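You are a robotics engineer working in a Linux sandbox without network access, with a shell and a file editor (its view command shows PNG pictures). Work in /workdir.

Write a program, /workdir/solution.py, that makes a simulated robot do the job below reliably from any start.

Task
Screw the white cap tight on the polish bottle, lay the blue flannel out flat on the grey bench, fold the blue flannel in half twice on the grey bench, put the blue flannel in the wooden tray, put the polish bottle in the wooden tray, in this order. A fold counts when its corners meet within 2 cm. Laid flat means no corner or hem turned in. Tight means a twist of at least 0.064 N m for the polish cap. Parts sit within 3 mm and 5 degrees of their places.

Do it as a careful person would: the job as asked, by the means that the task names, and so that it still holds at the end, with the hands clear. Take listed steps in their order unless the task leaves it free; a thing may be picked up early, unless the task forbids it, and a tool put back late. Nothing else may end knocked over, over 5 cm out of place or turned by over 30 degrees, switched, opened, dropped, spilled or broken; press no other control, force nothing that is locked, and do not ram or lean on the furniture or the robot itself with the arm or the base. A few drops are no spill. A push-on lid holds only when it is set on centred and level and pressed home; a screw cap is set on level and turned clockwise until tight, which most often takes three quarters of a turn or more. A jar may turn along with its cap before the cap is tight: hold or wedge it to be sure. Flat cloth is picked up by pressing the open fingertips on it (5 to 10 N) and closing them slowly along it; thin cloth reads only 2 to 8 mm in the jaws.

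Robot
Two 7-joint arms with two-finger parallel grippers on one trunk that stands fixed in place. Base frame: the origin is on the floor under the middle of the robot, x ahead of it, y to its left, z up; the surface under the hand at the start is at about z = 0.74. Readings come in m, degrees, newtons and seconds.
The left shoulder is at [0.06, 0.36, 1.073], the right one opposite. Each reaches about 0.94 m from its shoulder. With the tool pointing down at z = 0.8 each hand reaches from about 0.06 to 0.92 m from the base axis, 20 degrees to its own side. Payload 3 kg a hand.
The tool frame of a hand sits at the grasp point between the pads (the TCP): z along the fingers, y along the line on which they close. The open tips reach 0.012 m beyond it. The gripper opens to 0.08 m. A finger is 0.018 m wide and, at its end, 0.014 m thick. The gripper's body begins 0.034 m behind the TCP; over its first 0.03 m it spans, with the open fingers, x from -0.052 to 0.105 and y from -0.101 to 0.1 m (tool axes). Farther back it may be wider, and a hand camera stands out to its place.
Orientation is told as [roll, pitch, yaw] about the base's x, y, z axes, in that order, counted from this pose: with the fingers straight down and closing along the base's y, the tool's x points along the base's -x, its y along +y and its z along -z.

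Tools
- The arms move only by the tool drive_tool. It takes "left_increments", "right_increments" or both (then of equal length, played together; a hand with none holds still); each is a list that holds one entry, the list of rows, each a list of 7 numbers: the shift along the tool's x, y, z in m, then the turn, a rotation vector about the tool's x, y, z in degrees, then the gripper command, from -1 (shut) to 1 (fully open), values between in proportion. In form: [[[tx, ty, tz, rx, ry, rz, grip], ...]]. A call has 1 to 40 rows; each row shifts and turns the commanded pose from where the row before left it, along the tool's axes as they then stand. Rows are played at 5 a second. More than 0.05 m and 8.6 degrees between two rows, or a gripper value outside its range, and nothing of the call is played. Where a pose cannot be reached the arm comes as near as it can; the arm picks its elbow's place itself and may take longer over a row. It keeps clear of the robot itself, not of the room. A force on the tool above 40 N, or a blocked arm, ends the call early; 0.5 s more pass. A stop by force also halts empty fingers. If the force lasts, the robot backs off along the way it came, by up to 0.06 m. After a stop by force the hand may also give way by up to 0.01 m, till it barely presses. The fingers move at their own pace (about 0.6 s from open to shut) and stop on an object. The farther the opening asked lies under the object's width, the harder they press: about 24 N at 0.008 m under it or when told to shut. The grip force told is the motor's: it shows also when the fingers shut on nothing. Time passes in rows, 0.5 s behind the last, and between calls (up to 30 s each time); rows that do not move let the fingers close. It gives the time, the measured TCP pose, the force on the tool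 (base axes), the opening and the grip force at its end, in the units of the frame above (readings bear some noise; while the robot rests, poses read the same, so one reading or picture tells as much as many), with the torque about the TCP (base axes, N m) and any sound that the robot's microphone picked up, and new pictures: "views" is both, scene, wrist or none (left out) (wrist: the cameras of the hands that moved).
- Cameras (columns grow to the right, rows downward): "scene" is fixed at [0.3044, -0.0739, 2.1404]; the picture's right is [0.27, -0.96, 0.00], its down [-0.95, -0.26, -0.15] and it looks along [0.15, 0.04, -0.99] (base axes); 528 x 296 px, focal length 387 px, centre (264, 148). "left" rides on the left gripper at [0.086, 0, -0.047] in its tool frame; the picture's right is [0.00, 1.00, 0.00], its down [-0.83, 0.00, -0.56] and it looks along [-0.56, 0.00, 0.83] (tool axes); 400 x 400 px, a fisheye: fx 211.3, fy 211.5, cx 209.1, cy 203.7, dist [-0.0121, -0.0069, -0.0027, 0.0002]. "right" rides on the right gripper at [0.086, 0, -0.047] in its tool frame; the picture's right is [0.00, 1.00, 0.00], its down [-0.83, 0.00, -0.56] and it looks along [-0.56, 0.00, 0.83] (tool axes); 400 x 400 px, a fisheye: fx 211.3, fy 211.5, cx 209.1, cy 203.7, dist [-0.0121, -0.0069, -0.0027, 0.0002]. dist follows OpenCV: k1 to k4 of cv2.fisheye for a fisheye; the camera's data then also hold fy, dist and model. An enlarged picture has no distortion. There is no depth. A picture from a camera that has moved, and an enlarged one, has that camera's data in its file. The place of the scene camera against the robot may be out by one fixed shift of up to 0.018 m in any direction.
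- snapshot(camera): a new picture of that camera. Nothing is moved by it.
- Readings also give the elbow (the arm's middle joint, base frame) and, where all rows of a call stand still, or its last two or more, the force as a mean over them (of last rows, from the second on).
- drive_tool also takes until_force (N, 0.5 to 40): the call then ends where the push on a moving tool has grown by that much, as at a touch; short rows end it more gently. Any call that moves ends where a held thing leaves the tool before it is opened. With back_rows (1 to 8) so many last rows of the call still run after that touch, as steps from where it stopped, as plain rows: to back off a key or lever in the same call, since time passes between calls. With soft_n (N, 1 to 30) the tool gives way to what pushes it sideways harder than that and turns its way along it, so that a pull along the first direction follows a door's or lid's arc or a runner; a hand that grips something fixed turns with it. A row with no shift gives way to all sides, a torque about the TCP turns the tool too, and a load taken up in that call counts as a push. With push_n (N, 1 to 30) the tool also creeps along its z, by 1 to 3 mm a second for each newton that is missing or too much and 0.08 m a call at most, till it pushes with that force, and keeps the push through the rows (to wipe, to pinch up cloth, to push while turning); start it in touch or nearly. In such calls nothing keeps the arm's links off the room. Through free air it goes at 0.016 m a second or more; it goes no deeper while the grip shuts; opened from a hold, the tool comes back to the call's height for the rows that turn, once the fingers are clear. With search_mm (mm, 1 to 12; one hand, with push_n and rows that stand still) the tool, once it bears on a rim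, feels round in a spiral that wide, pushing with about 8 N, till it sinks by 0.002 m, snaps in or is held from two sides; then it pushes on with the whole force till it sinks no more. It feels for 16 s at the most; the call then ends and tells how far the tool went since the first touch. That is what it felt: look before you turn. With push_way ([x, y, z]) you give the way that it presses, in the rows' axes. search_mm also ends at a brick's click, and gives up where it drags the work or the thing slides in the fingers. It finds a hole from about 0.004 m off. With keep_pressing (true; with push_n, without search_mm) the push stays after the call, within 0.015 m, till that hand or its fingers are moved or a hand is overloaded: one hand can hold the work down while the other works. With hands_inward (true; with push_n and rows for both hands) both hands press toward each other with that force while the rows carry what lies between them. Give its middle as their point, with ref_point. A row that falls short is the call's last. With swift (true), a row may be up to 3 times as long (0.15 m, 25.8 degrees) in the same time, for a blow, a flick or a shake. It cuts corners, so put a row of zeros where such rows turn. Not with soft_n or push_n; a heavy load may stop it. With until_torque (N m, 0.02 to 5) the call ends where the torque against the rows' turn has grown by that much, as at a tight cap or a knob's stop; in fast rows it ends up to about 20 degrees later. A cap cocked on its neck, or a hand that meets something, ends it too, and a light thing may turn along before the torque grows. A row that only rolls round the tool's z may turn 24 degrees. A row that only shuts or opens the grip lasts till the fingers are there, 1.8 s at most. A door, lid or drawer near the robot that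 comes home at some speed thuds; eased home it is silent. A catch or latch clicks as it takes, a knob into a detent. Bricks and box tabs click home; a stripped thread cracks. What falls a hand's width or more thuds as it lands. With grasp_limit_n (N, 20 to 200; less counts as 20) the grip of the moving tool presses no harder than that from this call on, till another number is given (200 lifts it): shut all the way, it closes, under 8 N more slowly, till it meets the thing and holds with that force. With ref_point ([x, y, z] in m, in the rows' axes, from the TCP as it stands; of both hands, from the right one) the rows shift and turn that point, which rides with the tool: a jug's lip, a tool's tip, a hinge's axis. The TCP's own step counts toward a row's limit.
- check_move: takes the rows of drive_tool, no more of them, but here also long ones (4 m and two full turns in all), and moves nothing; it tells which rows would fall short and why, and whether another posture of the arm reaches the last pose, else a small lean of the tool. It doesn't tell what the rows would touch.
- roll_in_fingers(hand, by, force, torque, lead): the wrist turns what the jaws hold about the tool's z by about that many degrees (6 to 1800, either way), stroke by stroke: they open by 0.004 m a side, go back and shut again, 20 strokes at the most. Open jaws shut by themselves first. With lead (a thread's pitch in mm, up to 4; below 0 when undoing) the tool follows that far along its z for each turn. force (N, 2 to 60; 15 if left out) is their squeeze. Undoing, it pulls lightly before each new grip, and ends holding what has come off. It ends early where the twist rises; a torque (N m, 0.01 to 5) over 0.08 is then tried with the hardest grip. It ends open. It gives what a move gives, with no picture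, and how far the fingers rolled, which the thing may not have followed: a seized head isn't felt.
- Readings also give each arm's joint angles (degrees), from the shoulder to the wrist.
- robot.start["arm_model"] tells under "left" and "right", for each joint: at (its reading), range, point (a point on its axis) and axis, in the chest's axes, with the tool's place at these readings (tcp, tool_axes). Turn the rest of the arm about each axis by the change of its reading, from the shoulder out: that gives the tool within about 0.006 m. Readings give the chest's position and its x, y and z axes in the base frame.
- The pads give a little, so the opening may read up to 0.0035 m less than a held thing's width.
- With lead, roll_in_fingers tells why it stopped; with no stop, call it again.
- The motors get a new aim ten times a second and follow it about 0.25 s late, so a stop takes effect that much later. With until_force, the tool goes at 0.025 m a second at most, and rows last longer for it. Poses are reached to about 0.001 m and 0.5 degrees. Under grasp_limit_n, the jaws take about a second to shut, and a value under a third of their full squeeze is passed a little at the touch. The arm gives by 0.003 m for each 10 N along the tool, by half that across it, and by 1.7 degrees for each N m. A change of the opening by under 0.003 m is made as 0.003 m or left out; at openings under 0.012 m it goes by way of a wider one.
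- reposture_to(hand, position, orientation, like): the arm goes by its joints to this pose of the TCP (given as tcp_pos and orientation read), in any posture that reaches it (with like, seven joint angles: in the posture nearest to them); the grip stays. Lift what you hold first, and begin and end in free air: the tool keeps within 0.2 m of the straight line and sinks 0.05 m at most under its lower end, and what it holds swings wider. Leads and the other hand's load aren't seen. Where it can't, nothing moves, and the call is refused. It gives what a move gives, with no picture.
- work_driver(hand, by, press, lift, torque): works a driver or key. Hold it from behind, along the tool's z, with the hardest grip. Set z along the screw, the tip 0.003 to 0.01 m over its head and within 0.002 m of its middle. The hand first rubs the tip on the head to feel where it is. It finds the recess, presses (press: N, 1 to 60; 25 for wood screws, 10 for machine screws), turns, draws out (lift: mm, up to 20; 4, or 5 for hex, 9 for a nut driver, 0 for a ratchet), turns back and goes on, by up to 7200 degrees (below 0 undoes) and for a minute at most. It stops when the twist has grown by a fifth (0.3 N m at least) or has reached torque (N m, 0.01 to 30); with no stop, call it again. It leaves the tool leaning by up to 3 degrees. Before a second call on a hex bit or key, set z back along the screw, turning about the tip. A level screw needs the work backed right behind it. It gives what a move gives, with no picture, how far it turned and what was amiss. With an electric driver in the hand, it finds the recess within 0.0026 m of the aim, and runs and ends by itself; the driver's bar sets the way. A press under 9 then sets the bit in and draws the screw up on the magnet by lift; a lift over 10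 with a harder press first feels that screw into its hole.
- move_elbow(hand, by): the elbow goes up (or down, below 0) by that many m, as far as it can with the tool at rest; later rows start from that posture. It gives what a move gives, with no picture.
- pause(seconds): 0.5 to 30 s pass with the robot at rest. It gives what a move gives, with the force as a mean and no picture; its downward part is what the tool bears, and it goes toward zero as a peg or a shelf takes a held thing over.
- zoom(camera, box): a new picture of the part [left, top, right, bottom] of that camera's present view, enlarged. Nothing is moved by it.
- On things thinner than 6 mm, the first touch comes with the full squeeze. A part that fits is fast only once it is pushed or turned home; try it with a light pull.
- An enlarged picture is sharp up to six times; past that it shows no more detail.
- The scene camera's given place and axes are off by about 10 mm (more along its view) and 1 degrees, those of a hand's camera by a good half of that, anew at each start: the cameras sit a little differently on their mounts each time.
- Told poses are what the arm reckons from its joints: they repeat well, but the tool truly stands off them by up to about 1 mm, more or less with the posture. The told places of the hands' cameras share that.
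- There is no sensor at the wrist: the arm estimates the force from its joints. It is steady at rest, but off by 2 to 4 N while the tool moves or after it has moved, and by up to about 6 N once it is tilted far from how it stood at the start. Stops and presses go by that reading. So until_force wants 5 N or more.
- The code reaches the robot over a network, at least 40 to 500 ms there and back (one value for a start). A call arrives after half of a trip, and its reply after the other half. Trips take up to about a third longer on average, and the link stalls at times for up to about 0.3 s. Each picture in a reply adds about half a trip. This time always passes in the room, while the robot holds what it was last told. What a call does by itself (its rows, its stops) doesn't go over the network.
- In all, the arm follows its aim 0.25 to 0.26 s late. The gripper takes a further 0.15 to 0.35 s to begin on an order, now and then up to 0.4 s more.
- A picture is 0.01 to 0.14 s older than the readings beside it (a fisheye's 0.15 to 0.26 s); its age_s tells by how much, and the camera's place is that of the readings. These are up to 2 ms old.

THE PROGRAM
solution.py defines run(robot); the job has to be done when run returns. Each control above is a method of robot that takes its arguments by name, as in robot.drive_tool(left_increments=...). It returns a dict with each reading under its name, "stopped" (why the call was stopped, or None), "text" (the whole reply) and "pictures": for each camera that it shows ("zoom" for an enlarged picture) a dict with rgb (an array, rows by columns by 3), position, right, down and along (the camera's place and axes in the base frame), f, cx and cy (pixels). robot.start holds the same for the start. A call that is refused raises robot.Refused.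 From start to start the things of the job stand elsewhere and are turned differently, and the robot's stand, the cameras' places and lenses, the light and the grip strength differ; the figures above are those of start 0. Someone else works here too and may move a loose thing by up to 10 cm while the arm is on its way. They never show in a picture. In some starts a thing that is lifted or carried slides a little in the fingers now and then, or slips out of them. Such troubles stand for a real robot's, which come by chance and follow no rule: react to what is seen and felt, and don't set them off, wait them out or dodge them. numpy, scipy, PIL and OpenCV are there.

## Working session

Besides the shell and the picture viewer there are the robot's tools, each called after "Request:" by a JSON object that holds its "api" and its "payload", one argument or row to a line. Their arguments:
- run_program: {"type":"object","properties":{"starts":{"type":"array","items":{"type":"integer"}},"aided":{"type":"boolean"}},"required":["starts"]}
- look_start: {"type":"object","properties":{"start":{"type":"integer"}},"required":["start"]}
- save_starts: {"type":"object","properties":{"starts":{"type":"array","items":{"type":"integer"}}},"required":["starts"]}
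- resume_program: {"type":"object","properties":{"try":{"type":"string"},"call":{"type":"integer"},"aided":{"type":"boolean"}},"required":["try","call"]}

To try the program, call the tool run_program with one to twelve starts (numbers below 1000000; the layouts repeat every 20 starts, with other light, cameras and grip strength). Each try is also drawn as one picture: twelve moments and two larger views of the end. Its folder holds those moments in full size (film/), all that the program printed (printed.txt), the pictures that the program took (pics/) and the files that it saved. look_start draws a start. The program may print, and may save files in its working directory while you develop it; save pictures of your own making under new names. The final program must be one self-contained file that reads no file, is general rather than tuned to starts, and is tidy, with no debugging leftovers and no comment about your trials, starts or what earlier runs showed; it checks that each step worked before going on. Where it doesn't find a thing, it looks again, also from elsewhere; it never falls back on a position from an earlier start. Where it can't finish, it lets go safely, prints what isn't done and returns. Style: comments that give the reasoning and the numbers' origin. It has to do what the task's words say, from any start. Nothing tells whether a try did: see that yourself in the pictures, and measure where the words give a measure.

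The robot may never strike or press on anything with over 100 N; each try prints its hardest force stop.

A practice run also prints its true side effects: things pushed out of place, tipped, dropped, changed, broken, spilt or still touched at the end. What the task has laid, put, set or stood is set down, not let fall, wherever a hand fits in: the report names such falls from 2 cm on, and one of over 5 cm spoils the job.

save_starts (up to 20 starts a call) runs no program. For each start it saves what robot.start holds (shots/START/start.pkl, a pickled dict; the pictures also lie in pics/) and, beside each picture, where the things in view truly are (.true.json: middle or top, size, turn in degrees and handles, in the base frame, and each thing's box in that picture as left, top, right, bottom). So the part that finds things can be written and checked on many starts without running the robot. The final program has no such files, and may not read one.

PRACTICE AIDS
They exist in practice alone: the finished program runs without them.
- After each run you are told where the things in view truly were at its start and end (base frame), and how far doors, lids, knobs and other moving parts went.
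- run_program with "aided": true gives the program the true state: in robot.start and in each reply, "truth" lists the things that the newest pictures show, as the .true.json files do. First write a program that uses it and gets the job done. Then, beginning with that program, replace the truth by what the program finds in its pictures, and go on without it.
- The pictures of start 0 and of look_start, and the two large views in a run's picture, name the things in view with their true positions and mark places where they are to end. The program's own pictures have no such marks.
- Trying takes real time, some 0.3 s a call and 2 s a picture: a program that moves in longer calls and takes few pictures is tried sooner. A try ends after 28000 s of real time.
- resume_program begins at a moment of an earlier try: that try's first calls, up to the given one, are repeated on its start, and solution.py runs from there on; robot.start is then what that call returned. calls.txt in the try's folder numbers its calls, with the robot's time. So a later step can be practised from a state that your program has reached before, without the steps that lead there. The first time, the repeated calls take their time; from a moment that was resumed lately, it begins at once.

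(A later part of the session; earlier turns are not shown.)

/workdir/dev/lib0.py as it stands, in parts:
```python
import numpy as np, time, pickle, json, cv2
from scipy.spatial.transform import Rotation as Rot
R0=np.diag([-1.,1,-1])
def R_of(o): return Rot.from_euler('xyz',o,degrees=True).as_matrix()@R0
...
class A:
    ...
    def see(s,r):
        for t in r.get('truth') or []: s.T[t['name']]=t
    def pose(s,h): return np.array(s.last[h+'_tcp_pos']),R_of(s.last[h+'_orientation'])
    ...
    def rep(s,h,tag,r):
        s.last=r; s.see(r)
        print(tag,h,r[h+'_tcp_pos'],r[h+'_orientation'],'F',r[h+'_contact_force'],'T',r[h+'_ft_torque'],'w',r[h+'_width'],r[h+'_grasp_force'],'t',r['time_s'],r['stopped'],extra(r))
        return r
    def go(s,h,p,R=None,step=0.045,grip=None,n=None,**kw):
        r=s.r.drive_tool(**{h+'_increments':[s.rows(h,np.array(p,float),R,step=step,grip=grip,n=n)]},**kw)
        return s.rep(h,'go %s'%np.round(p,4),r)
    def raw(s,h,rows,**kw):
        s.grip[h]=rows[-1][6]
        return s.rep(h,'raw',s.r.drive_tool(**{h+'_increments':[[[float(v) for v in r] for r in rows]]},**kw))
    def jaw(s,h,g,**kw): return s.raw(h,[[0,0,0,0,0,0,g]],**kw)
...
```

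Request:
{"api": "resume_program", "payload": {
  "try": "runs/006_start0",
  "call": 45,
  "aided": true
}}

```text
start 0: the program ran to its end; ended at 170 s after 105 calls; force stops 0; side effects: care polish is still touched; care cap is still touched; picture: runs/007_start0/film.png
truly, at the start (base frame, m): polish bottle middle [0.394, -0.174, 0.792], turned -141.0 degrees; polish cap middle [0.394, -0.019, 0.748], turned 93.0 degrees; blue flannel middle [0.525, -0.335, 0.76], its own corners [[0.427, -0.298, 0.741], [0.526, -0.342, 0.741], [0.657, -0.385, 0.745], [0.472, -0.205, 0.742]], 30% lying open; grey bench top [0.745, 0.118, 0.74], turned -90.0 degrees; care tray top [0.637, -0.014, 0.745], turned -102.0 degrees; wooden tray middle [0.637, -0.014, 0.752], turned -102.0 degrees; black power plug middle [0.513, 0.188, 0.745], turned -170.0 degrees; white power plug middle [0.463, 0.181, 0.745], turned -168.0 degrees; white power lead middle [0.463, 0.29, 0.742]; orange patch plug middle [0.413, 0.222, 0.746], turned -160.0 degrees; black power lead middle [0.513, 0.34, 0.742]; orange patch lead middle [0.413, 0.325, 0.743]
truly, at the end (base frame, m): polish bottle middle [0.402, -0.189, 0.792], turned -111.0 degrees; polish cap middle [0.402, -0.189, 0.84], turned 6.0 degrees; blue flannel middle [0.525, -0.335, 0.76], its own corners [[0.427, -0.298, 0.741], [0.526, -0.342, 0.741], [0.657, -0.385, 0.745], [0.472, -0.205, 0.742]], 30% lying open; grey bench top [0.745, 0.118, 0.74], turned -90.0 degrees; care tray top [0.637, -0.014, 0.745], turned -102.0 degrees; wooden tray middle [0.637, -0.014, 0.752], turned -102.0 degrees; white power plug middle [0.463, 0.181, 0.745], turned -168.0 degrees; black power plug middle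 [0.513, 0.188, 0.745], turned -170.0 degrees; orange patch plug middle [0.413, 0.222, 0.746], turned -160.0 degrees
45] [0.2, -0.6, -80.0] F [0.9, 0.7, 3.0] T [-0.09, 0.07, 0.0] w 0.0398 0.1 t 150.0 None 
go [ 0.399 -0.184  0.87 ] left [0.3977, -0.1805, 0.8583] [0.1, -0.1, -80.0] F [-0.1, -0.8, 1.1] T [0.07, -0.01, -0.02] w 0.0398 0.1 t 150.9 None 
raw left [0.3988, -0.1804, 0.8591] [-0.1, -0.3, 60.1] F [1.3, 0.4, 1.2] T [-0.11, 0.08, -0.13] w 0.0398 0.0 t 153.3 None 
go [ 0.399  -0.184   0.8465] left [0.3987, -0.1843, 0.8466] [0.3, 0.1, 59.6] F [0.3, -2.4, -0.1] T [0.12, -0.03, -0.02] w 0.0398 0.1 t 154.3 None 
go [ 0.399  -0.184   0.8465] left [0.3989, -0.1841, 0.8466] [-0.3, 0.0, 60.1] F [0.7, -2.4, 0.4] T [0.09, 0.07, 0.06] w 0.0398 0.0 t 155.2 None 
raw left [0.3987, -0.1841, 0.8465] [-0.2, 0.0, 60.1] F [0.7, -2.2, 0.4] T [0.12, 0.06, 0.06] w 0.0243 24.0 t 156.6 None 
    cap [0.399, -0.184, 0.84] [0.831, 0.848] 144.0 bot [0.399, -0.184, 0.792] 26.0 0 rel 118.0
raw left [0.3996, -0.1862, 0.8427] [-0.4, 0.0, 46.3] F [0.6, -0.8, 17.2] T [0.2, 0.04, 0.14] w 0.0247 24.1 t 158.2 None 
    cap [0.4, -0.186, 0.84] [0.831, 0.848] 131.0 bot [0.4, -0.186, 0.792] 14.0 0 rel 117.0
raw left [0.3995, -0.1876, 0.8426] [-0.5, 0.0, 32.2] F [-1.1, -0.3, 26.4] T [0.17, 0.29, 0.09] w 0.0245 23.4 t 159.7 None 
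raw left [0.3994, -0.1877, 0.8425] [-0.4, -0.5, 18.2] F [-0.9, -0.7, 28.2] T [0.31, 0.18, 0.2] w 0.0245 23.8 t 160.9 None 
raw left [0.3998, -0.1872, 0.8424] [-0.4, -0.5, 4.4] F [-1.8, 0.0, 27.5] T [0.18, 0.21, 0.05] w 0.0245 23.8 t 162.1 None 
    cap [0.401, -0.187, 0.84] [0.831, 0.848] 90.0 bot [0.401, -0.187, 0.792] -28.0 0 rel 118.0
raw left [0.4, -0.1873, 0.8424] [-0.2, -0.7, -9.9] F [1.3, 2.6, 31.3] T [0.07, 0.25, 0.13] w 0.0245 24.0 t 163.6 None 
raw left [0.4001, -0.187, 0.8422] [-0.1, -0.8, -23.7] F [-0.7, 0.4, 25.1] T [0.18, -0.22, 0.17] w 0.0245 23.8 t 164.7 None 
raw left [0.4009, -0.1873, 0.8422] [0.0, -1.0, -37.7] F [0.6, 2.2, 29.8] T [0.07, 0.09, 0.09] w 0.0245 23.9 t 165.9 None 
    cap [0.402, -0.188, 0.84] [0.831, 0.848] 48.0 bot [0.402, -0.188, 0.792] -69.0 0 rel 117.0
raw left [0.4011, -0.1873, 0.8421] [0.4, -1.2, -51.6] F [1.0, 2.0, 28.5] T [-0.06, -0.07, 0.11] w 0.0245 23.9 t 167.5 None 
raw left [0.401, -0.1876, 0.8421] [0.5, -1.2, -65.8] F [-0.4, -0.5, 29.1] T [0.0, -0.11, 0.14] w 0.0245 23.9 t 168.7 None 
raw left [0.4012, -0.1877, 0.8421] [0.5, -1.1, -79.8] F [1.1, -1.3, 26.7] T [-0.12, 0.03, 0.16] w 0.0245 24.1 t 169.9 None 
    cap [0.402, -0.189, 0.84] [0.831, 0.848] 6.0 bot [0.402, -0.189, 0.792] -111.0 0 rel 117.0
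PUSH 28 0.128 0.04190465367951393
```

```bash
cd /workdir; d=$(ls -d runs/* | tail -1); cut -c1-230 $d/printed.txt
```

```text
raw left [0.3954, -0.1771, 0.8451] [-0.2, 0.2, 99.7] F [0.1, -0.8, 1.0] T [-0.09, 0.04, -0.05] w 0.0398 0.2 t 60.2 None 
go [ 0.396 -0.176  0.87 ] left [0.3954, -0.1751, 0.8648] [-0.3, 0.2, 99.7] F [0.1, 0.3, 1.1] T [-0.23, 0.15, -0.1] w 0.0398 0.2 t 61.2 None 
raw left [0.3961, -0.1749, 0.8655] [0.0, 0.1, 60.5] F [0.3, -0.3, 0.0] T [-0.19, 0.07, -0.01] w 0.0398 0.1 t 65.3 None 
go [ 0.396  -0.176   0.8465] left [0.3956, -0.1763, 0.8467] [-0.2, -0.2, 59.6] F [0.9, -1.6, 0.6] T [0.21, 0.16, -0.01] w 0.0398 0.1 t 66.3 None 
go [ 0.396  -0.176   0.8465] left [0.396, -0.1756, 0.8459] [0.1, 0.0, 60.0] F [1.3, -0.6, -0.3] T [0.02, 0.19, 0.0] w 0.0398 0.1 t 67.2 None 
raw left [0.3961, -0.1755, 0.8463] [0.0, 0.0, 60.0] F [1.4, -1.1, -0.6] T [0.02, 0.18, -0.03] w 0.0243 24.6 t 68.6 None 
    cap [0.396, -0.176, 0.84] [0.831, 0.848] -36.0 bot [0.396, -0.176, 0.792] -168.0 0 rel 132.0
raw left [0.3969, -0.177, 0.8463] [-0.3, 0.0, 45.8] F [-0.5, -1.2, 10.1] T [-0.11, 0.19, 0.13] w 0.0243 24.2 t 70.1 None 
    cap [0.397, -0.177, 0.84] [0.831, 0.848] -51.0 bot [0.397, -0.177, 0.792] 178.0 0 rel 131.0
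raw left [0.3966, -0.1761, 0.8463] [-0.4, 0.0, 31.8] F [0.5, -2.4, 7.4] T [-0.02, 0.08, -0.02] w 0.0243 24.0 t 71.7 None 
raw left [0.3965, -0.1764, 0.8462] [-0.3, -0.1, 17.8] F [-0.5, -1.4, 9.9] T [-0.02, 0.11, -0.02] w 0.0243 24.0 t 72.8 None 
raw left [0.3962, -0.1757, 0.8462] [-0.2, -0.3, 4.1] F [0.6, -3.7, 7.2] T [0.4, 0.2, 0.03] w 0.0243 23.9 t 74.0 None 
    cap [0.396, -0.176, 0.84] [0.831, 0.848] -92.0 bot [0.396, -0.176, 0.792] 137.0 0 rel 131.0
raw left [0.397, -0.1763, 0.8461] [-0.1, -0.2, -10.1] F [1.2, 1.6, 9.2] T [-0.08, -0.11, -0.07] w 0.0243 24.7 t 75.5 None 
raw left [0.3967, -0.1762, 0.8461] [-0.1, -0.4, -24.0] F [1.0, -1.3, 8.1] T [0.11, 0.11, -0.15] w 0.0243 24.7 t 76.7 None 
raw left [0.3967, -0.1762, 0.846] [0.0, -0.4, -38.0] F [1.1, -1.2, 9.2] T [0.07, 0.16, -0.17] w 0.0243 24.4 t 77.9 None 
    cap [0.397, -0.176, 0.84] [0.831, 0.848] -135.0 bot [0.397, -0.176, 0.792] 95.0 0 rel 130.0
raw left [0.397, -0.1758, 0.846] [0.0, -0.1, -52.1] F [1.3, -0.2, 9.2] T [0.0, 0.16, -0.04] w 0.0243 23.8 t 79.5 None 
raw left [0.3969, -0.1763, 0.8459] [0.2, -0.1, -66.1] F [1.5, -2.2, 6.9] T [0.12, 0.29, 0.07] w 0.0243 23.8 t 80.7 None 
raw left [0.3967, -0.1758, 0.8459] [0.1, -0.2, -80.0] F [0.6, 1.5, 10.5] T [-0.17, 0.21, 0.09] w 0.0243 24.3 t 81.8 None 
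    cap [0.397, -0.175, 0.84] [0.831, 0.848] -177.0 bot [0.397, -0.175, 0.792] 53.0 0 rel 130.0
PUSH 8 -0.015000000000000005 0.09340770846134702
raw left [0.3966, -0.1754, 0.8459] [0.1, -0.1, -79.9] F [1.3, 1.7, 1.8] T [-0.24, 0.14, 0.04] w 0.0403 0.1 t 83.8 None 
go [ 0.397 -0.175  0.87 ] left [0.3964, -0.1754, 0.8658] [0.1, -0.1, -79.9] F [2.5, -0.4, -1.6] T [-0.02, 0.33, -0.02] w 0.0403 0.1 t 84.8 None 
raw left [0.3968, -0.1754, 0.8666] [0.2, 0.2, 60.5] F [0.9, -0.9, 0.2] T [-0.08, -0.09, 0.0] w 0.0403 0.2 t 86.9 None 
go [ 0.397  -0.175   0.8465] left [0.3974, -0.1742, 0.8464] [-0.2, -0.1, 59.5] F [1.3, -0.4, 0.2] T [-0.01, 0.09, 0.09] w 0.0403 0.2 t 87.9 None 
go [ 0.397  -0.175   0.8465] left [0.3964, -0.1758, 0.8468] [-0.2, -0.2, 60.0] F [0.7, -0.1, 0.2] T [0.01, 0.1, 0.1] w 0.0403 0.0 t 88.8 None 
raw left [0.3963, -0.176, 0.8468] [-0.2, -0.2, 60.0] F [0.7, -0.3, 0.2] T [0.0, 0.11, 0.09] w 0.0245 24.0 t 90.2 None 
    cap [0.397, -0.175, 0.84] [0.831, 0.848] -177.0 bot [0.397, -0.175, 0.792] 53.0 0 rel 130.0
raw left [0.3974, -0.1772, 0.8459] [-0.5, 0.0, 45.9] F [-0.5, 0.1, 13.2] T [-0.12, 0.1, 0.13] w 0.0245 23.8 t 91.7 None 
    cap [0.398, -0.176, 0.84] [0.831, 0.848] 172.0 bot [0.398, -0.176, 0.792] 42.0 0 rel 130.0
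raw left [0.3971, -0.1766, 0.8449] [-0.3, -0.1, 31.9] F [-0.3, -3.1, 9.0] T [0.15, 0.04, 0.04] w 0.0238 23.7 t 93.4 None 
raw left [0.3974, -0.1768, 0.8448] [-0.2, -0.2, 17.9] F [-0.8, 0.7, 11.4] T [0.09, -0.07, 0.0] w 0.0238 24.2 t 94.5 None 
raw left [0.3972, -0.1774, 0.8447] [-0.1, -0.3, 4.0] F [-0.4, -0.8, 12.5] T [0.02, 0.1, 0.12] w 0.0238 24.1 t 95.7 None 
    cap [0.398, -0.177, 0.84] [0.831, 0.848] 139.0 bot [0.398, -0.177, 0.792] 10.0 0 rel 129.0
raw left [0.3975, -0.1779, 0.8447] [0.0, -0.3, -10.0] F [0.8, -0.7, 12.9] T [-0.11, 0.15, 0.15] w 0.0238 24.1 t 97.2 None 
raw left [0.3976, -0.1778, 0.8447] [0.0, -0.3, -24.1] F [0.6, -0.9, 13.9] T [0.13, 0.02, -0.03] w 0.0238 24.3 t 98.4 None 
raw left [0.3968, -0.1779, 0.8447] [0.0, -0.2, -38.3] F [-0.5, -1.4, 12.1] T [-0.13, 0.05, 0.02] w 0.0238 24.0 t 99.6 None 
    cap [0.398, -0.178, 0.84] [0.831, 0.848] 96.0 bot [0.398, -0.178, 0.792] -32.0 0 rel 128.0
raw left [0.3972, -0.1779, 0.8447] [0.0, -0.4, -52.2] F [1.5, -1.1, 11.3] T [-0.4, 0.15, -0.05] w 0.0238 23.9 t 101.1 None 
raw left [0.3969, -0.1774, 0.8447] [0.0, -0.2, -66.1] F [-0.8, -0.4, 13.9] T [-0.24, 0.19, -0.08] w 0.0238 24.1 t 102.3 None 
raw left [0.3971, -0.1774, 0.8447] [0.0, -0.1, -80.2] F [0.5, -1.7, 12.6] T [0.22, 0.11, 0.12] w 0.0238 24.8 t 103.7 None 
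    cap [0.398, -0.178, 0.84] [0.831, 0.848] 55.0 bot [0.398, -0.178, 0.792] -73.0 0 rel 128.0
PUSH 12 0.041999999999999996 0.07896834808959853
raw left [0.3969, -0.1769, 0.8446] [-0.1, -0.1, -80.3] F [1.1, -2.6, 1.8] T [0.28, 0.1, 0.08] w 0.0398 0.1 t 105.6 None 
go [ 0.397 -0.178  0.87 ] left [0.3969, -0.1768, 0.8652] [0.0, -0.1, -80.3] F [3.3, -0.1, 0.7] T [-0.02, 0.23, -0.02] w 0.0398 0.1 t 106.6 None 
raw left [0.397, -0.177, 0.8651] [0.0, 0.2, 60.3] F [0.2, -2.1, 1.6] T [0.15, 0.01, 0.03] w 0.0398 0.1 t 108.9 None 
go [ 0.397  -0.178   0.8465] left [0.3971, -0.1775, 0.8465] [0.0, -0.5, 60.0] F [0.9, 0.2, 0.5] T [-0.21, 0.02, 0.05] w 0.0398 0.0 t 109.9 None 
go [ 0.397  -0.178   0.8465] left [0.3964, -0.1779, 0.846] [0.0, 0.2, 59.9] F [1.2, -0.1, 0.9] T [-0.11, 0.11, 0.05] w 0.0398 0.1 t 110.8 None 
raw left [0.3964, -0.1778, 0.8459] [0.0, 0.2, 59.9] F [1.2, -0.1, 0.9] T [-0.1, 0.12, 0.05] w 0.0243 24.3 t 112.2 None 
    cap [0.397, -0.177, 0.84] [0.831, 0.848] 55.0 bot [0.397, -0.177, 0.792] -73.0 0 rel 128.0
raw left [0.3977, -0.1796, 0.8457] [-0.4, 0.3, 45.9] F [0.1, 0.2, 12.3] T [-0.14, 0.13, 0.26] w 0.0243 24.3 t 113.9 None 
    cap [0.398, -0.179, 0.84] [0.831, 0.848] 41.0 bot [0.398, -0.179, 0.792] -87.0 0 rel 128.0
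raw left [0.3977, -0.1797, 0.8448] [-0.5, 0.2, 31.8] F [1.4, 0.3, 15.2] T [0.03, 0.21, 0.16] w 0.0245 24.2 t 115.4 None 
raw left [0.3978, -0.1799, 0.8447] [-0.5, 0.1, 18.1] F [-1.6, 1.7, 16.2] T [0.0, -0.05, 0.12] w 0.0243 24.4 t 116.7 None 
raw left [0.3979, -0.18, 0.8446] [-0.4, 0.0, 4.2] F [0.4, 0.2, 16.4] T [0.28, 0.13, -0.03] w 0.0243 23.6 t 117.9 None 
    cap [0.399, -0.18, 0.84] [0.831, 0.848] 0.0 bot [0.399, -0.18, 0.792] -123.0 0 rel 123.0
raw left [0.3982, -0.1802, 0.8446] [-0.4, -0.4, -9.9] F [-1.3, -1.4, 14.4] T [-0.02, 0.05, -0.01] w 0.0243 24.3 t 119.4 None 
raw left [0.3982, -0.18, 0.8445] [-0.4, -0.5, -24.0] F [1.2, -0.3, 17.8] T [-0.06, 0.05, -0.01] w 0.0245 24.0 t 120.6 None 
raw left [0.3981, -0.1804, 0.8444] [-0.2, -0.5, -38.1] F [-0.2, -1.0, 17.2] T [0.17, 0.22, 0.04] w 0.0245 23.8 t 121.7 None 
    cap [0.399, -0.18, 0.84] [0.831, 0.848] -42.0 bot [0.399, -0.18, 0.792] -162.0 0 rel 120.0
raw left [0.3979, -0.1806, 0.8444] [-0.1, -0.7, -52.1] F [-0.1, -1.2, 17.3] T [0.0, 0.07, -0.1] w 0.0245 23.8 t 123.2 None 
raw left [0.3977, -0.1803, 0.8444] [-0.1, -0.6, -66.1] F [-1.7, -1.8, 15.7] T [0.06, 0.02, -0.05] w 0.0243 23.7 t 124.4 None 
raw left [0.3971, -0.1803, 0.8445] [0.0, -0.6, -80.0] F [-0.8, -2.1, 15.8] T [-0.26, 0.15, -0.05] w 0.0243 24.3 t 125.6 None 
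    cap [0.398, -0.181, 0.84] [0.831, 0.848] -84.0 bot [0.398, -0.181, 0.792] 156.0 0 rel 120.0
PUSH 16 0.033 0.10696261028976435
raw left [0.3971, -0.1799, 0.8444] [0.0, -0.5, -80.1] F [-0.2, -0.2, 1.8] T [-0.12, 0.07, -0.13] w 0.0403 0.1 t 127.8 None 
go [ 0.398 -0.18   0.87 ] left [0.398, -0.1778, 0.8614] [-0.1, 0.0, -80.1] F [0.0, -0.8, 2.1] T [-0.12, 0.08, -0.12] w 0.0403 0.1 t 128.8 None 
raw left [0.398, -0.1781, 0.861] [0.4, 0.2, 60.3] F [1.5, -0.6, -0.3] T [0.03, 0.24, 0.03] w 0.0403 0.0 t 131.2 None 
go [ 0.398  -0.18    0.8465] left [0.3983, -0.1804, 0.8481] [-0.4, 0.2, 59.9] F [1.0, -0.2, 1.2] T [-0.07, 0.13, 0.11] w 0.0403 0.0 t 132.1 None 
go [ 0.398  -0.18    0.8465] left [0.3969, -0.1796, 0.8458] [0.0, -0.2, 59.8] F [1.0, 0.1, 0.9] T [-0.19, 0.09, 0.1] w 0.0403 0.1 t 133.1 None 
raw left [0.397, -0.1797, 0.846] [0.0, -0.2, 59.9] F [1.0, 0.4, 1.2] T [-0.2, 0.13, 0.09] w 0.0243 23.9 t 134.4 None 
    cap [0.397, -0.18, 0.84] [0.831, 0.848] -84.0 bot [0.398, -0.18, 0.792] 155.0 0 rel 121.0
raw left [0.3979, -0.182, 0.8447] [-0.2, -0.1, 45.8] F [-1.7, 1.8, 16.8] T [-0.05, 0.25, -0.03] w 0.0239 24.3 t 136.0 None 
    cap [0.398, -0.182, 0.84] [0.831, 0.848] -91.0 bot [0.398, -0.182, 0.792] 148.0 0 rel 121.0
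raw left [0.3988, -0.1833, 0.8446] [-0.3, -0.2, 31.9] F [2.6, -1.0, 20.0] T [0.11, 0.4, 0.1] w 0.0238 23.9 t 137.5 None 
raw left [0.3989, -0.1829, 0.8446] [-0.3, -0.3, 18.0] F [-3.1, -0.4, 20.4] T [0.01, -0.03, 0.09] w 0.0238 23.9 t 138.7 None 
raw left [0.399, -0.1831, 0.8446] [-0.3, -0.2, 3.9] F [-2.7, -0.9, 19.1] T [0.2, 0.07, 0.01] w 0.0238 24.0 t 139.8 None 
    cap [0.399, -0.183, 0.84] [0.831, 0.848] -133.0 bot [0.399, -0.183, 0.792] 109.0 0 rel 118.0
raw left [0.3993, -0.1831, 0.8446] [-0.4, -0.4, -10.1] F [0.2, -0.1, 21.7] T [-0.03, 0.0, 0.05] w 0.0238 23.3 t 141.4 None 
raw left [0.3991, -0.1829, 0.8445] [-0.2, -0.6, -24.0] F [-0.3, -0.7, 18.2] T [-0.1, 0.03, -0.04] w 0.0238 24.5 t 142.6 None 
raw left [0.3991, -0.1833, 0.8445] [0.0, -0.6, -38.2] F [-1.2, 1.0, 22.4] T [-0.19, 0.23, 0.18] w 0.0238 23.9 t 143.8 None 
    cap [0.399, -0.183, 0.84] [0.831, 0.848] -175.0 bot [0.399, -0.183, 0.792] 68.0 0 rel 117.0
raw left [0.3991, -0.183, 0.8445] [0.1, -0.8, -52.3] F [1.9, -1.3, 19.6] T [-0.09, 0.17, 0.17] w 0.0238 24.2 t 145.4 None 
raw left [0.3987, -0.1839, 0.8445] [0.2, -0.7, -66.1] F [-0.5, -0.4, 21.7] T [-0.42, 0.1, 0.14] w 0.0238 23.9 t 146.6 None 
raw left [0.3982, -0.1837, 0.8445] [0.2, -0.6, -79.9] F [0.0, -0.8, 21.2] T [-0.16, 0.19, 0.05] w 0.0238 24.6 t 147.7 None 
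    cap [0.399, -0.184, 0.84] [0.831, 0.848] 144.0 bot [0.399, -0.184, 0.792] 26.0 0 rel 118.0
PUSH 20 0.07200000000000001 0.074
raw left [0.3984, -0.1835, 0.8445] [0.2, -0.6, -80.0] F [0.9, 0.7, 3.0] T [-0.09, 0.07, 0.0] w 0.0398 0.1 t 150.0 None 
go [ 0.399 -0.184  0.87 ] left [0.3977, -0.1805, 0.8583] [0.1, -0.1, -80.0] F [-0.1, -0.8, 1.1] T [0.07, -0.01, -0.02] w 0.0398 0.1 t 150.9 None 
raw left [0.3988, -0.1804, 0.8591] [-0.1, -0.3, 60.1] F [1.3, 0.4, 1.2] T [-0.11, 0.08, -0.13] w 0.0398 0.0 t 153.3 None 
go [ 0.399  -0.184   0.8465] left [0.3987, -0.1843, 0.8466] [0.3, 0.1, 59.6] F [0.3, -2.4, -0.1] T [0.12, -0.03, -0.02] w 0.0398 0.1 t 154.3 None 
go [ 0.399  -0.184   0.8465] left [0.3989, -0.1841, 0.8466] [-0.3, 0.0, 60.1] F [0.7, -2.4, 0.4] T [0.09, 0.07, 0.06] w 0.0398 0.0 t 155.2 None 
raw left [0.3987, -0.1841, 0.8465] [-0.2, 0.0, 60.1] F [0.7, -2.2, 0.4] T [0.12, 0.06, 0.06] w 0.0243 24.0 t 156.6 None 
    cap [0.399, -0.184, 0.84] [0.831, 0.848] 144.0 bot [0.399, -0.184, 0.792] 26.0 0 rel 118.0
raw left [0.3996, -0.1862, 0.8427] [-0.4, 0.0, 46.3] F [0.6, -0.8, 17.2] T [0.2, 0.04, 0.14] w 0.0247 24.1 t 158.2 None 
    cap [0.4, -0.186, 0.84] [0.831, 0.848] 131.0 bot [0.4, -0.186, 0.792] 14.0 0 rel 117.0
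raw left [0.3995, -0.1876, 0.8426] [-0.5, 0.0, 32.2] F [-1.1, -0.3, 26.4] T [0.17, 0.29, 0.09] w 0.0245 23.4 t 159.7 None 
raw left [0.3994, -0.1877, 0.8425] [-0.4, -0.5, 18.2] F [-0.9, -0.7, 28.2] T [0.31, 0.18, 0.2] w 0.0245 23.8 t 160.9 None 
raw left [0.3998, -0.1872, 0.8424] [-0.4, -0.5, 4.4] F [-1.8, 0.0, 27.5] T [0.18, 0.21, 0.05] w 0.0245 23.8 t 162.1 None 
    cap [0.401, -0.187, 0.84] [0.831, 0.848] 90.0 bot [0.401, -0.187, 0.792] -28.0 0 rel 118.0
raw left [0.4, -0.1873, 0.8424] [-0.2, -0.7, -9.9] F [1.3, 2.6, 31.3] T [0.07, 0.25, 0.13] w 0.0245 24.0 t 163.6 None 
raw left [0.4001, -0.187, 0.8422] [-0.1, -0.8, -23.7] F [-0.7, 0.4, 25.1] T [0.18, -0.22, 0.17] w 0.0245 23.8 t 164.7 None 
raw left [0.4009, -0.1873, 0.8422] [0.0, -1.0, -37.7] F [0.6, 2.2, 29.8] T [0.07, 0.09, 0.09] w 0.0245 23.9 t 165.9 None 
    cap [0.402, -0.188, 0.84] [0.831, 0.848] 48.0 bot [0.402, -0.188, 0.792] -69.0 0 rel 117.0
raw left [0.4011, -0.1873, 0.8421] [0.4, -1.2, -51.6] F [1.0, 2.0, 28.5] T [-0.06, -0.07, 0.11] w 0.0245 23.9 t 167.5 None 
raw left [0.401, -0.1876, 0.8421] [0.5, -1.2, -65.8] F [-0.4, -0.5, 29.1] T [0.0, -0.11, 0.14] w 0.0245 23.9 t 168.7 None 
raw left [0.4012, -0.1877, 0.8421] [0.5, -1.1, -79.8] F [1.1, -1.3, 26.7] T [-0.12, 0.03, 0.16] w 0.0245 24.1 t 169.9 None 
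    cap [0.402, -0.189, 0.84] [0.831, 0.848] 6.0 bot [0.402, -0.189, 0.792] -111.0 0 rel 117.0
PUSH 28 0.128 0.04190465367951393
```

```bash
cd /workdir; sed -i 's/^import numpy as np, time, pickle, json, cv2$/import numpy as np, time, pickle, json, cv2\n_L=[]\ndef print(*a):\n    _L.append(" ".join(str(x) for x in a)); open("log.txt","w").write("\\n".join(_L)+"\\n")/' dev/lib0.py
cat dev/lib0.py - > solution.py <<'E'
def proj(pic,p):
    d=np.array(p)-pic['position']; z=d@pic['along']
    return np.array([pic['cx']+pic['f']*(d@pic['right'])/z,pic['cy']+pic['f']*(d@pic['down'])/z])
def run(robot):
    a=A(robot); T=a.T
    a.go('left',[0.4,0.45,1.05],R_of([0,0,0]))
    # tool z along +y, tool y vertical
    R=np.array([[-1,0,0],[0,0,1],[0,1,0.]]).T; R[:,0]=np.cross(R[:,1],R[:,2])
    o=Rot.from_matrix(R@R0.T).as_euler('xyz',degrees=True)
    r=a.rep('right','rep',robot.reposture_to(hand='right',position=[0.55,-0.05,1.1],orientation=[float(v) for v in o])); print(r['right_joint angles'])
    sc=robot.start['pictures']['scene']
    u=proj(sc,[0.55,-0.15,1.1])
    z=robot.zoom(camera='scene',box=[int(u[0]-80),int(u[1]-60),int(u[0]+80),int(u[1]+60)])
    pickle.dump((z['pictures']['zoom'],a.pose('right')),open('side.pkl','wb'))
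E
```

```text
(no output)
```

Request:
{"api": "run_program", "payload": {
  "starts": [0],
  "aided": true
}}

```text
start 0: the program ran to its end; ended at 7 s after 3 calls; force stops 0; side effects: none; picture: runs/008_start0/film.png
truly, at the start (base frame, m): polish bottle middle [0.394, -0.174, 0.792], turned -141.0 degrees; polish cap middle [0.394, -0.019, 0.748], turned 93.0 degrees; blue flannel middle [0.525, -0.335, 0.76], its own corners [[0.427, -0.298, 0.741], [0.526, -0.342, 0.741], [0.657, -0.385, 0.745], [0.472, -0.205, 0.742]], 30% lying open; grey bench top [0.745, 0.118, 0.74], turned -90.0 degrees; care tray top [0.637, -0.014, 0.745], turned -102.0 degrees; wooden tray middle [0.637, -0.014, 0.752], turned -102.0 degrees; black power plug middle [0.513, 0.188, 0.745], turned -170.0 degrees; white power plug middle [0.463, 0.181, 0.745], turned -168.0 degrees; white power lead middle [0.463, 0.29, 0.742]; orange patch plug middle [0.413, 0.222, 0.746], turned -160.0 degrees; black power lead middle [0.513, 0.34, 0.742]; orange patch lead middle [0.413, 0.325, 0.743]
truly, at the end (base frame, m): polish bottle middle [0.394, -0.174, 0.792], turned -141.0 degrees; polish cap middle [0.394, -0.019, 0.748], turned 93.0 degrees; blue flannel middle [0.525, -0.335, 0.76], its own corners [[0.427, -0.298, 0.741], [0.526, -0.342, 0.741], [0.657, -0.385, 0.745], [0.472, -0.205, 0.742]], 30% lying open; grey bench top [0.745, 0.118, 0.74], turned -90.0 degrees; care tray top [0.637, -0.014, 0.745], turned -102.0 degrees; orange patch plug middle [0.413, 0.428, 0.746], turned -160.0 degrees; blue patch lead middle [0.363, 0.485, 0.743]; black power plug middle [0.463, 0.478, 0.745], turned -170.0 degrees; white power plug middle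 [0.463, 0.399, 0.745], turned -167.0 degrees; orange patch plug middle [0.413, 0.542, 0.746], turned -160.0 degrees; black power plug middle [0.513, 0.492, 0.745], turned -170.0 degrees; orange patch lead middle [0.413, 0.325, 0.743]; blue patch plug middle [0.363, 0.305, 0.746], turned -162.0 degrees; white power plug middle [0.513, 0.571, 0.745], turned -168.0 degrees; black power lead middle [0.513, 0.34, 0.742]; white power lead middle [0.463, 0.29, 0.742]
```

```bash
cd /workdir; d=$(ls -d runs/* | tail -1); ls $d; cat $d/log.txt; python3 - <<E
import pickle,numpy as np,cv2
pic,(p,R)=pickle.load(open('$d/side.pkl','rb'))
def proj(pic,P):
    d=P-pic['position']; z=d@pic['along']
    return pic['cx']+pic['f']*(d@pic['right'])/z,pic['cy']+pic['f']*(d@pic['down'])/z
zs=np.arange(-0.33,0.04,0.0004); xs=np.arange(0.16,-0.14,-0.0004)
Z,X=np.meshgrid(zs,xs)
P=p+Z[...,None]*R[:,2]+X[...,None]*R[:,0]
u,v=proj(pic,P)
im=cv2.remap(pic['rgb'][:,:,::-1],u.astype('f4'),v.astype('f4'),cv2.INTER_CUBIC)
for z in np.arange(-0.3,0.01,0.05): c=int((z+0.33)/0.0004); cv2.line(im,(c,0),(c,999),(0,255,0),1); cv2.putText(im,'%.2f'%z,(c,12),0,0.4,(0,255,255))
for x in np.arange(-0.1,0.16,0.05): c=int((0.16-x)/0.0004); cv2.line(im,(0,c),(999,c),(0,255,0),1); cv2.putText(im,'%.2f'%x,(0,c),0,0.4,(0,255,255))
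cv2.imwrite('dev/m.png',im)
E
```

```text
calls.txt
film
film.png
log.txt
pics
printed.txt
side.pkl
solution.py
go [0.4  0.45 1.05] left [0.4016, 0.4501, 1.0504] [0.0, 0.0, 0.0] F [-1.7, -1.0, 2.0] T [-0.06, -0.22, 0.06] w 0.0799 0.0 t 3.4 None 
rep right [0.55, -0.0498, 1.1002] [90.1, 0.0, 0.2] F [0.6, -2.1, 1.0] T [-0.16, 0.04, -0.28] w 0.0799 0.1 t 6.7 None 
[4.5, 5.8, 9.1, 129.7, 99.1, 80.1, -46.3]
```

View /workdir/dev/m.png

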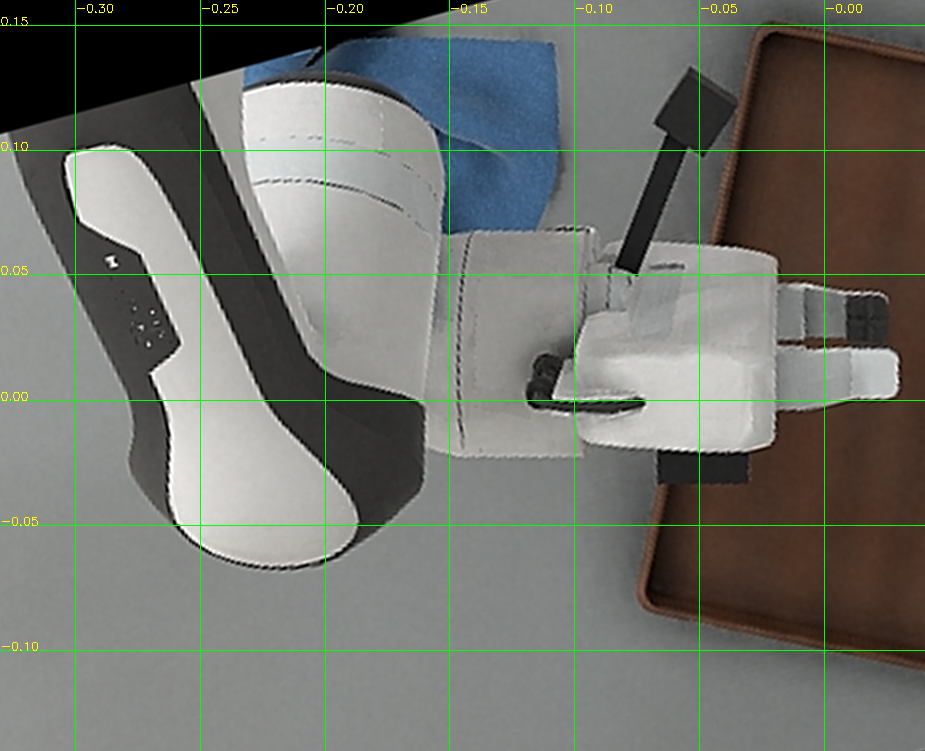

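```bash
cd /workdir; cat dev/lib0.py - > solution.py <<'E'
def run(robot):
    a=A(robot); T=a.T
    def st():
        a.see(robot.snapshot(camera='scene')); c=T['polish cap']; b=T['polish bottle']
        print('S    cap',c['centre'],c['foot_top_z'],c['yaw'],'bot',b['centre'],b['yaw'],b['tilt'],'rel',(c['yaw']-b['yaw'])%360, a.last['left_tcp_pos'])
    def back(z):
        a.jaw('left',0.0)
        b=np.array(T['polish bottle']['centre'])
        a.go('left',[b[0],b[1],0.87])
        y=a.last['left_orientation'][2]
        d=(60-y)%360
        if d>350: d-=360
        n=max(1,int(abs(d)//20)+1)
        a.raw('left',[[0,0,0,0,0,-d/n,0]]*n)
        a.go('left',[b[0],b[1],z],R_of([0,0,60]))
        a.go('left',[b[0],b[1],z],R_of([0,0,60]))
        a.jaw('left',-1); st()
    for push in (0,12,0,20,0,20,20):
        back(0.8475 if push else 0.875)
        tz=[]
        for i in range(30):
            r=a.raw('left',[[0,0,0,0,0,10,-1]],**(dict(push_n=push,keep_pressing=True) if push else {})); tz.append(r['left_ft_torque'][2])
        st()
        print('S PUSH',push,np.round(np.mean(tz),3),np.round(np.std(tz),3),tz)
E
```

```text
(no output)
```

Request:
{"api": "resume_program", "payload": {
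  "try": "runs/006_start0",
  "call": 45,
  "aided": true
}}

```text
start 0: the program ran to its end; ended at 338 s after 266 calls; force stops 0; side effects: care cap is still touched; picture: runs/009_start0/film.png
truly, at the start (base frame, m): polish bottle middle [0.394, -0.174, 0.792], turned -141.0 degrees; polish cap middle [0.394, -0.019, 0.748], turned 93.0 degrees; blue flannel middle [0.525, -0.335, 0.76], its own corners [[0.427, -0.298, 0.741], [0.526, -0.342, 0.741], [0.657, -0.385, 0.745], [0.472, -0.205, 0.742]], 30% lying open; grey bench top [0.745, 0.118, 0.74], turned -90.0 degrees; care tray top [0.637, -0.014, 0.745], turned -102.0 degrees; wooden tray middle [0.637, -0.014, 0.752], turned -102.0 degrees; black power plug middle [0.513, 0.188, 0.745], turned -170.0 degrees; white power plug middle [0.463, 0.181, 0.745], turned -168.0 degrees; white power lead middle [0.463, 0.29, 0.742]; orange patch plug middle [0.413, 0.222, 0.746], turned -160.0 degrees; black power lead middle [0.513, 0.34, 0.742]; orange patch lead middle [0.413, 0.325, 0.743]
truly, at the end (base frame, m): polish bottle middle [0.401, -0.186, 0.792], turned 109.0 degrees; polish cap middle [0.401, -0.186, 0.84], turned -133.0 degrees; blue flannel middle [0.525, -0.335, 0.76], its own corners [[0.427, -0.298, 0.741], [0.526, -0.342, 0.741], [0.657, -0.385, 0.745], [0.472, -0.205, 0.742]], 30% lying open; grey bench top [0.745, 0.118, 0.74], turned -90.0 degrees; care tray top [0.637, -0.014, 0.745], turned -102.0 degrees; wooden tray middle [0.637, -0.014, 0.752], turned -102.0 degrees; orange patch plug middle [0.413, 0.222, 0.746], turned -160.0 degrees
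```

```bash
cd /workdir; d=$(ls -d runs/* | tail -1); grep "^S" $d/log.txt; grep -i "sound\|crack" $d/log.txt | head
```

```text
S    cap [0.396, -0.176, 0.84] [0.831, 0.848] -36.0 bot [0.396, -0.176, 0.792] -168.0 0 rel 132.0 [0.3966, -0.1757, 0.8756]
S    cap [0.396, -0.176, 0.84] [0.831, 0.848] -36.0 bot [0.396, -0.176, 0.792] -168.0 0 rel 132.0 [0.3963, -0.1757, 0.8752]
S PUSH 0 -0.032 0.08 [0.09, -0.03, -0.02, -0.12, 0.01, -0.07, -0.12, -0.2, -0.2, -0.12, 0.04, -0.01, 0.06, -0.08, -0.11, 0.01, 0.06, 0.04, 0.04, 0.0, 0.06, -0.09, -0.03, 0.1, -0.05, -0.07, 0.06, -0.12, -0.01, -0.07]
S    cap [0.397, -0.176, 0.84] [0.831, 0.849] -36.0 bot [0.396, -0.176, 0.792] -168.0 1 rel 132.0 [0.3962, -0.1765, 0.847]
S    cap [0.397, -0.178, 0.84] [0.831, 0.848] 23.0 bot [0.397, -0.178, 0.792] -104.0 0 rel 127.0 [0.3968, -0.1782, 0.8447]
S PUSH 12 -0.0 0.081 [-0.11, -0.11, 0.0, 0.01, -0.04, -0.08, 0.04, 0.02, -0.09, -0.08, 0.03, 0.09, -0.03, -0.05, -0.07, 0.04, 0.08, 0.05, -0.1, -0.05, -0.09, -0.08, 0.11, 0.1, 0.24, 0.01, -0.02, 0.08, 0.04, 0.06]
S    cap [0.397, -0.178, 0.84] [0.831, 0.848] 23.0 bot [0.397, -0.178, 0.792] -104.0 0 rel 127.0 [0.3967, -0.1786, 0.8751]
S    cap [0.397, -0.178, 0.84] [0.831, 0.848] 23.0 bot [0.397, -0.178, 0.792] -104.0 0 rel 127.0 [0.3973, -0.1784, 0.8754]
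S PUSH 0 0.03 0.069 [0.02, 0.1, 0.04, 0.03, -0.06, 0.09, 0.17, 0.06, -0.03, 0.01, 0.02, 0.06, -0.07, 0.16, 0.0, 0.03, -0.07, 0.03, -0.02, 0.0, -0.04, 0.02, 0.08, 0.03, 0.11, 0.08, 0.1, -0.12, -0.06, 0.12]
S    cap [0.397, -0.178, 0.84] [0.831, 0.848] 23.0 bot [0.397, -0.178, 0.792] -104.0 0 rel 127.0 [0.3966, -0.1783, 0.8477]
S    cap [0.397, -0.181, 0.84] [0.831, 0.848] 89.0 bot [0.397, -0.181, 0.792] -29.0 0 rel 118.0 [0.3972, -0.1814, 0.8427]
S PUSH 20 0.085 0.066 [0.07, 0.0, 0.07, 0.06, 0.13, 0.1, -0.04, 0.03, 0.03, 0.14, -0.01, 0.13, 0.07, 0.21, 0.09, 0.18, -0.02, 0.05, 0.15, 0.08, 0.13, 0.13, 0.12, 0.04, 0.09, 0.17, 0.11, 0.21, 0.05, -0.02]
S    cap [0.398, -0.181, 0.84] [0.831, 0.848] 88.0 bot [0.398, -0.181, 0.792] -29.0 0 rel 117.0 [0.3974, -0.1813, 0.8749]
S    cap [0.398, -0.181, 0.84] [0.831, 0.848] 88.0 bot [0.398, -0.181, 0.792] -29.0 0 rel 117.0 [0.3971, -0.181, 0.8757]
S PUSH 0 0.023 0.073 [0.03, 0.17, 0.03, 0.15, 0.0, 0.04, 0.08, -0.01, 0.06, 0.1, 0.03, -0.09, 0.0, -0.06, 0.02, -0.11, 0.08, -0.07, -0.11, -0.07, 0.05, 0.05, 0.03, -0.06, 0.1, 0.03, 0.1, 0.01, 0.13, -0.02]
S    cap [0.398, -0.181, 0.84] [0.831, 0.848] 88.0 bot [0.398, -0.181, 0.792] -29.0 0 rel 117.0 [0.3984, -0.1808, 0.8477]
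S    cap [0.399, -0.183, 0.84] [0.831, 0.848] 166.0 bot [0.399, -0.183, 0.792] 48.0 0 rel 118.0 [0.3988, -0.184, 0.8429]
S PUSH 20 0.088 0.084 [0.01, 0.09, 0.07, 0.25, 0.2, 0.09, 0.02, 0.0, 0.05, 0.21, 0.15, 0.1, 0.03, 0.05, 0.06, 0.15, 0.17, 0.07, 0.0, 0.09, 0.0, 0.31, 0.01, 0.02, -0.03, -0.05, 0.12, 0.16, 0.1, 0.13]
S    cap [0.4, -0.183, 0.84] [0.831, 0.848] 166.0 bot [0.399, -0.183, 0.792] 48.0 0 rel 118.0 [0.3994, -0.183, 0.8473]
S    cap [0.401, -0.186, 0.84] [0.831, 0.848] -133.0 bot [0.401, -0.186, 0.792] 109.0 0 rel 118.0 [0.3998, -0.1857, 0.8449]
S PUSH 20 0.079 0.069 [0.08, 0.19, 0.11, 0.09, 0.12, -0.01, 0.09, 0.07, 0.06, 0.12, 0.02, -0.03, -0.03, 0.09, 0.09, -0.01, 0.12, 0.03, 0.08, 0.17, -0.04, 0.09, 0.09, 0.11, 0.03, 0.11, 0.0, 0.11, 0.27, 0.16]
```

```bash
cd /workdir; cat >> dev/lib0.py <<'E'
def proj(pic,p):
    d=np.array(p)-pic['position']; z=d@pic['along']
    return np.array([pic['cx']+pic['f']*(d@pic['right'])/z,pic['cy']+pic['f']*(d@pic['down'])/z])
def zoom_at(a,p,half=0.25):
    sc=a.r.start['pictures']['scene'] if 'scene' in a.r.start.get('pictures',{}) else None
    if sc is None:
        if not hasattr(a,'sc'): a.sc=a.r.snapshot(camera='scene')['pictures']['scene']
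        sc=a.sc
    u=proj(sc,p); r=half*sc['f']/((np.array(p)-sc['position'])@sc['along'])
    z=a.r.zoom(camera='scene',box=[int(max(0,u[0]-r)),int(max(0,u[1]-r)),int(min(528,u[0]+r)),int(min(296,u[1]+r))]); a.see(z)
    f=a.T['blue flannel']; print('S  cloth',f['own_corners'],f['lies_open'],f['top_z'])
    return z
def pinch(a,h,p,yaw,w=0.04,push=7,**kw):
    g=w/0.04-1; R=R_of([0,0,yaw])
    a.go(h,[p[0],p[1],0.86],R,grip=g)
    a.go(h,[p[0],p[1],0.765],R,**kw)
    a.go(h,[p[0],p[1],0.745],R,step=0.004,until_force=5)
    n=8
    a.raw(h,[[0,0,0,0,0,0,g]]*2+[[0,0,0,0,0,0,g+(-1-g)*(i+1)/n] for i in range(n)]+[[0,0,0,0,0,0,-1]]*2,push_n=push,**kw)
E
cat dev/lib0.py - > solution.py <<'E'
def run(robot):
    a=A(robot); T=a.T
    f=T['blue flannel']; C=np.array(f['own_corners']); c=np.array(f['centre'])
    d=c[:2]-C[2,:2]; d/=np.linalg.norm(d)
    p=C[2,:2]+0.025*d
    yaw=np.degrees(np.arctan2(-d[1],-d[0]))
    pinch(a,'right',p,yaw,w=0.03,views='wrist')
    R=R_of([0,0,yaw])
    a.go('right',[p[0],p[1],0.80],R,step=0.02,views='wrist')
    a.go('right',[0.62,-0.33,1.25],R_of([0,0,0]),step=0.03,views='wrist')
    a.go('left',[0.55,0.05,1.1],R_of([0,0,0]))
    a.go('left',[0.55,0.05,1.1],R_of([-50,0,0]),views='wrist')
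    zoom_at(a,[0.6,-0.3,0.9],0.3)
    a.go('right',[0.78,-0.33,1.16],step=0.03)
    a.go('right',[0.60,-0.33,0.86],step=0.03,views='wrist')
    a.go('right',[0.42,-0.33,0.77],step=0.03,views='wrist')
    a.jaw('right',0,views='wrist')
    a.go('right',[0.42,-0.33,0.95])
    a.go('right',[0.35,-0.6,1.05])
    zoom_at(a,[0.6,-0.3,0.74],0.3)
E
```

```text
(no output)
```

Request:
{"api": "run_program", "payload": {
  "starts": [9],
  "aided": true
}}

```text
start 9: the program ran to its end; ended at 30 s after 16 calls; force stops 0; side effects: none; picture: runs/010_start9/film.png
truly, at the start (base frame, m): polish bottle middle [0.487, 0.132, 0.792], turned -23.0 degrees; polish cap middle [0.476, 0.044, 0.748], turned -137.0 degrees; blue flannel middle [0.569, -0.316, 0.759], its own corners [[0.478, -0.305, 0.741], [0.571, -0.332, 0.741], [0.723, -0.343, 0.741], [0.52, -0.197, 0.744]], 30% lying open; grey bench top [0.795, 0.168, 0.74], turned -90.0 degrees; care tray top [0.721, 0.029, 0.745], turned -92.0 degrees; black power plug middle [0.563, 0.238, 0.745], turned -170.0 degrees; white power plug middle [0.513, 0.231, 0.745], turned -168.0 degrees; orange patch plug middle [0.463, 0.272, 0.746], turned -160.0 degrees; white power lead middle [0.513, 0.34, 0.742]; black power lead middle [0.563, 0.39, 0.742]; orange patch lead middle [0.463, 0.375, 0.743]; blue patch plug middle [0.413, 0.355, 0.746], turned -162.0 degrees; white power plug middle [0.513, 0.449, 0.745], turned -167.0 degrees; wooden tray middle [0.721, 0.029, 0.752], turned -92.0 degrees; orange patch plug middle [0.463, 0.478, 0.746], turned -160.0 degrees; black power plug middle [0.513, 0.528, 0.745], turned -170.0 degrees
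truly, at the end (base frame, m): polish bottle middle [0.487, 0.132, 0.792], turned -23.0 degrees; polish cap middle [0.476, 0.044, 0.748], turned -137.0 degrees; blue flannel middle [0.591, -0.355, 0.751], its own corners [[0.712, -0.327, 0.741], [0.581, -0.283, 0.741], [0.432, -0.302, 0.753], [0.584, -0.347, 0.741]], 38% lying open; grey bench top [0.795, 0.168, 0.74], turned -90.0 degrees; care tray top [0.721, 0.029, 0.745], turned -92.0 degrees; wooden tray middle [0.721, 0.029, 0.752], turned -92.0 degrees; black power plug middle [0.563, 0.238, 0.745], turned -170.0 degrees; orange patch plug middle [0.463, 0.272, 0.746], turned -160.0 degrees
```

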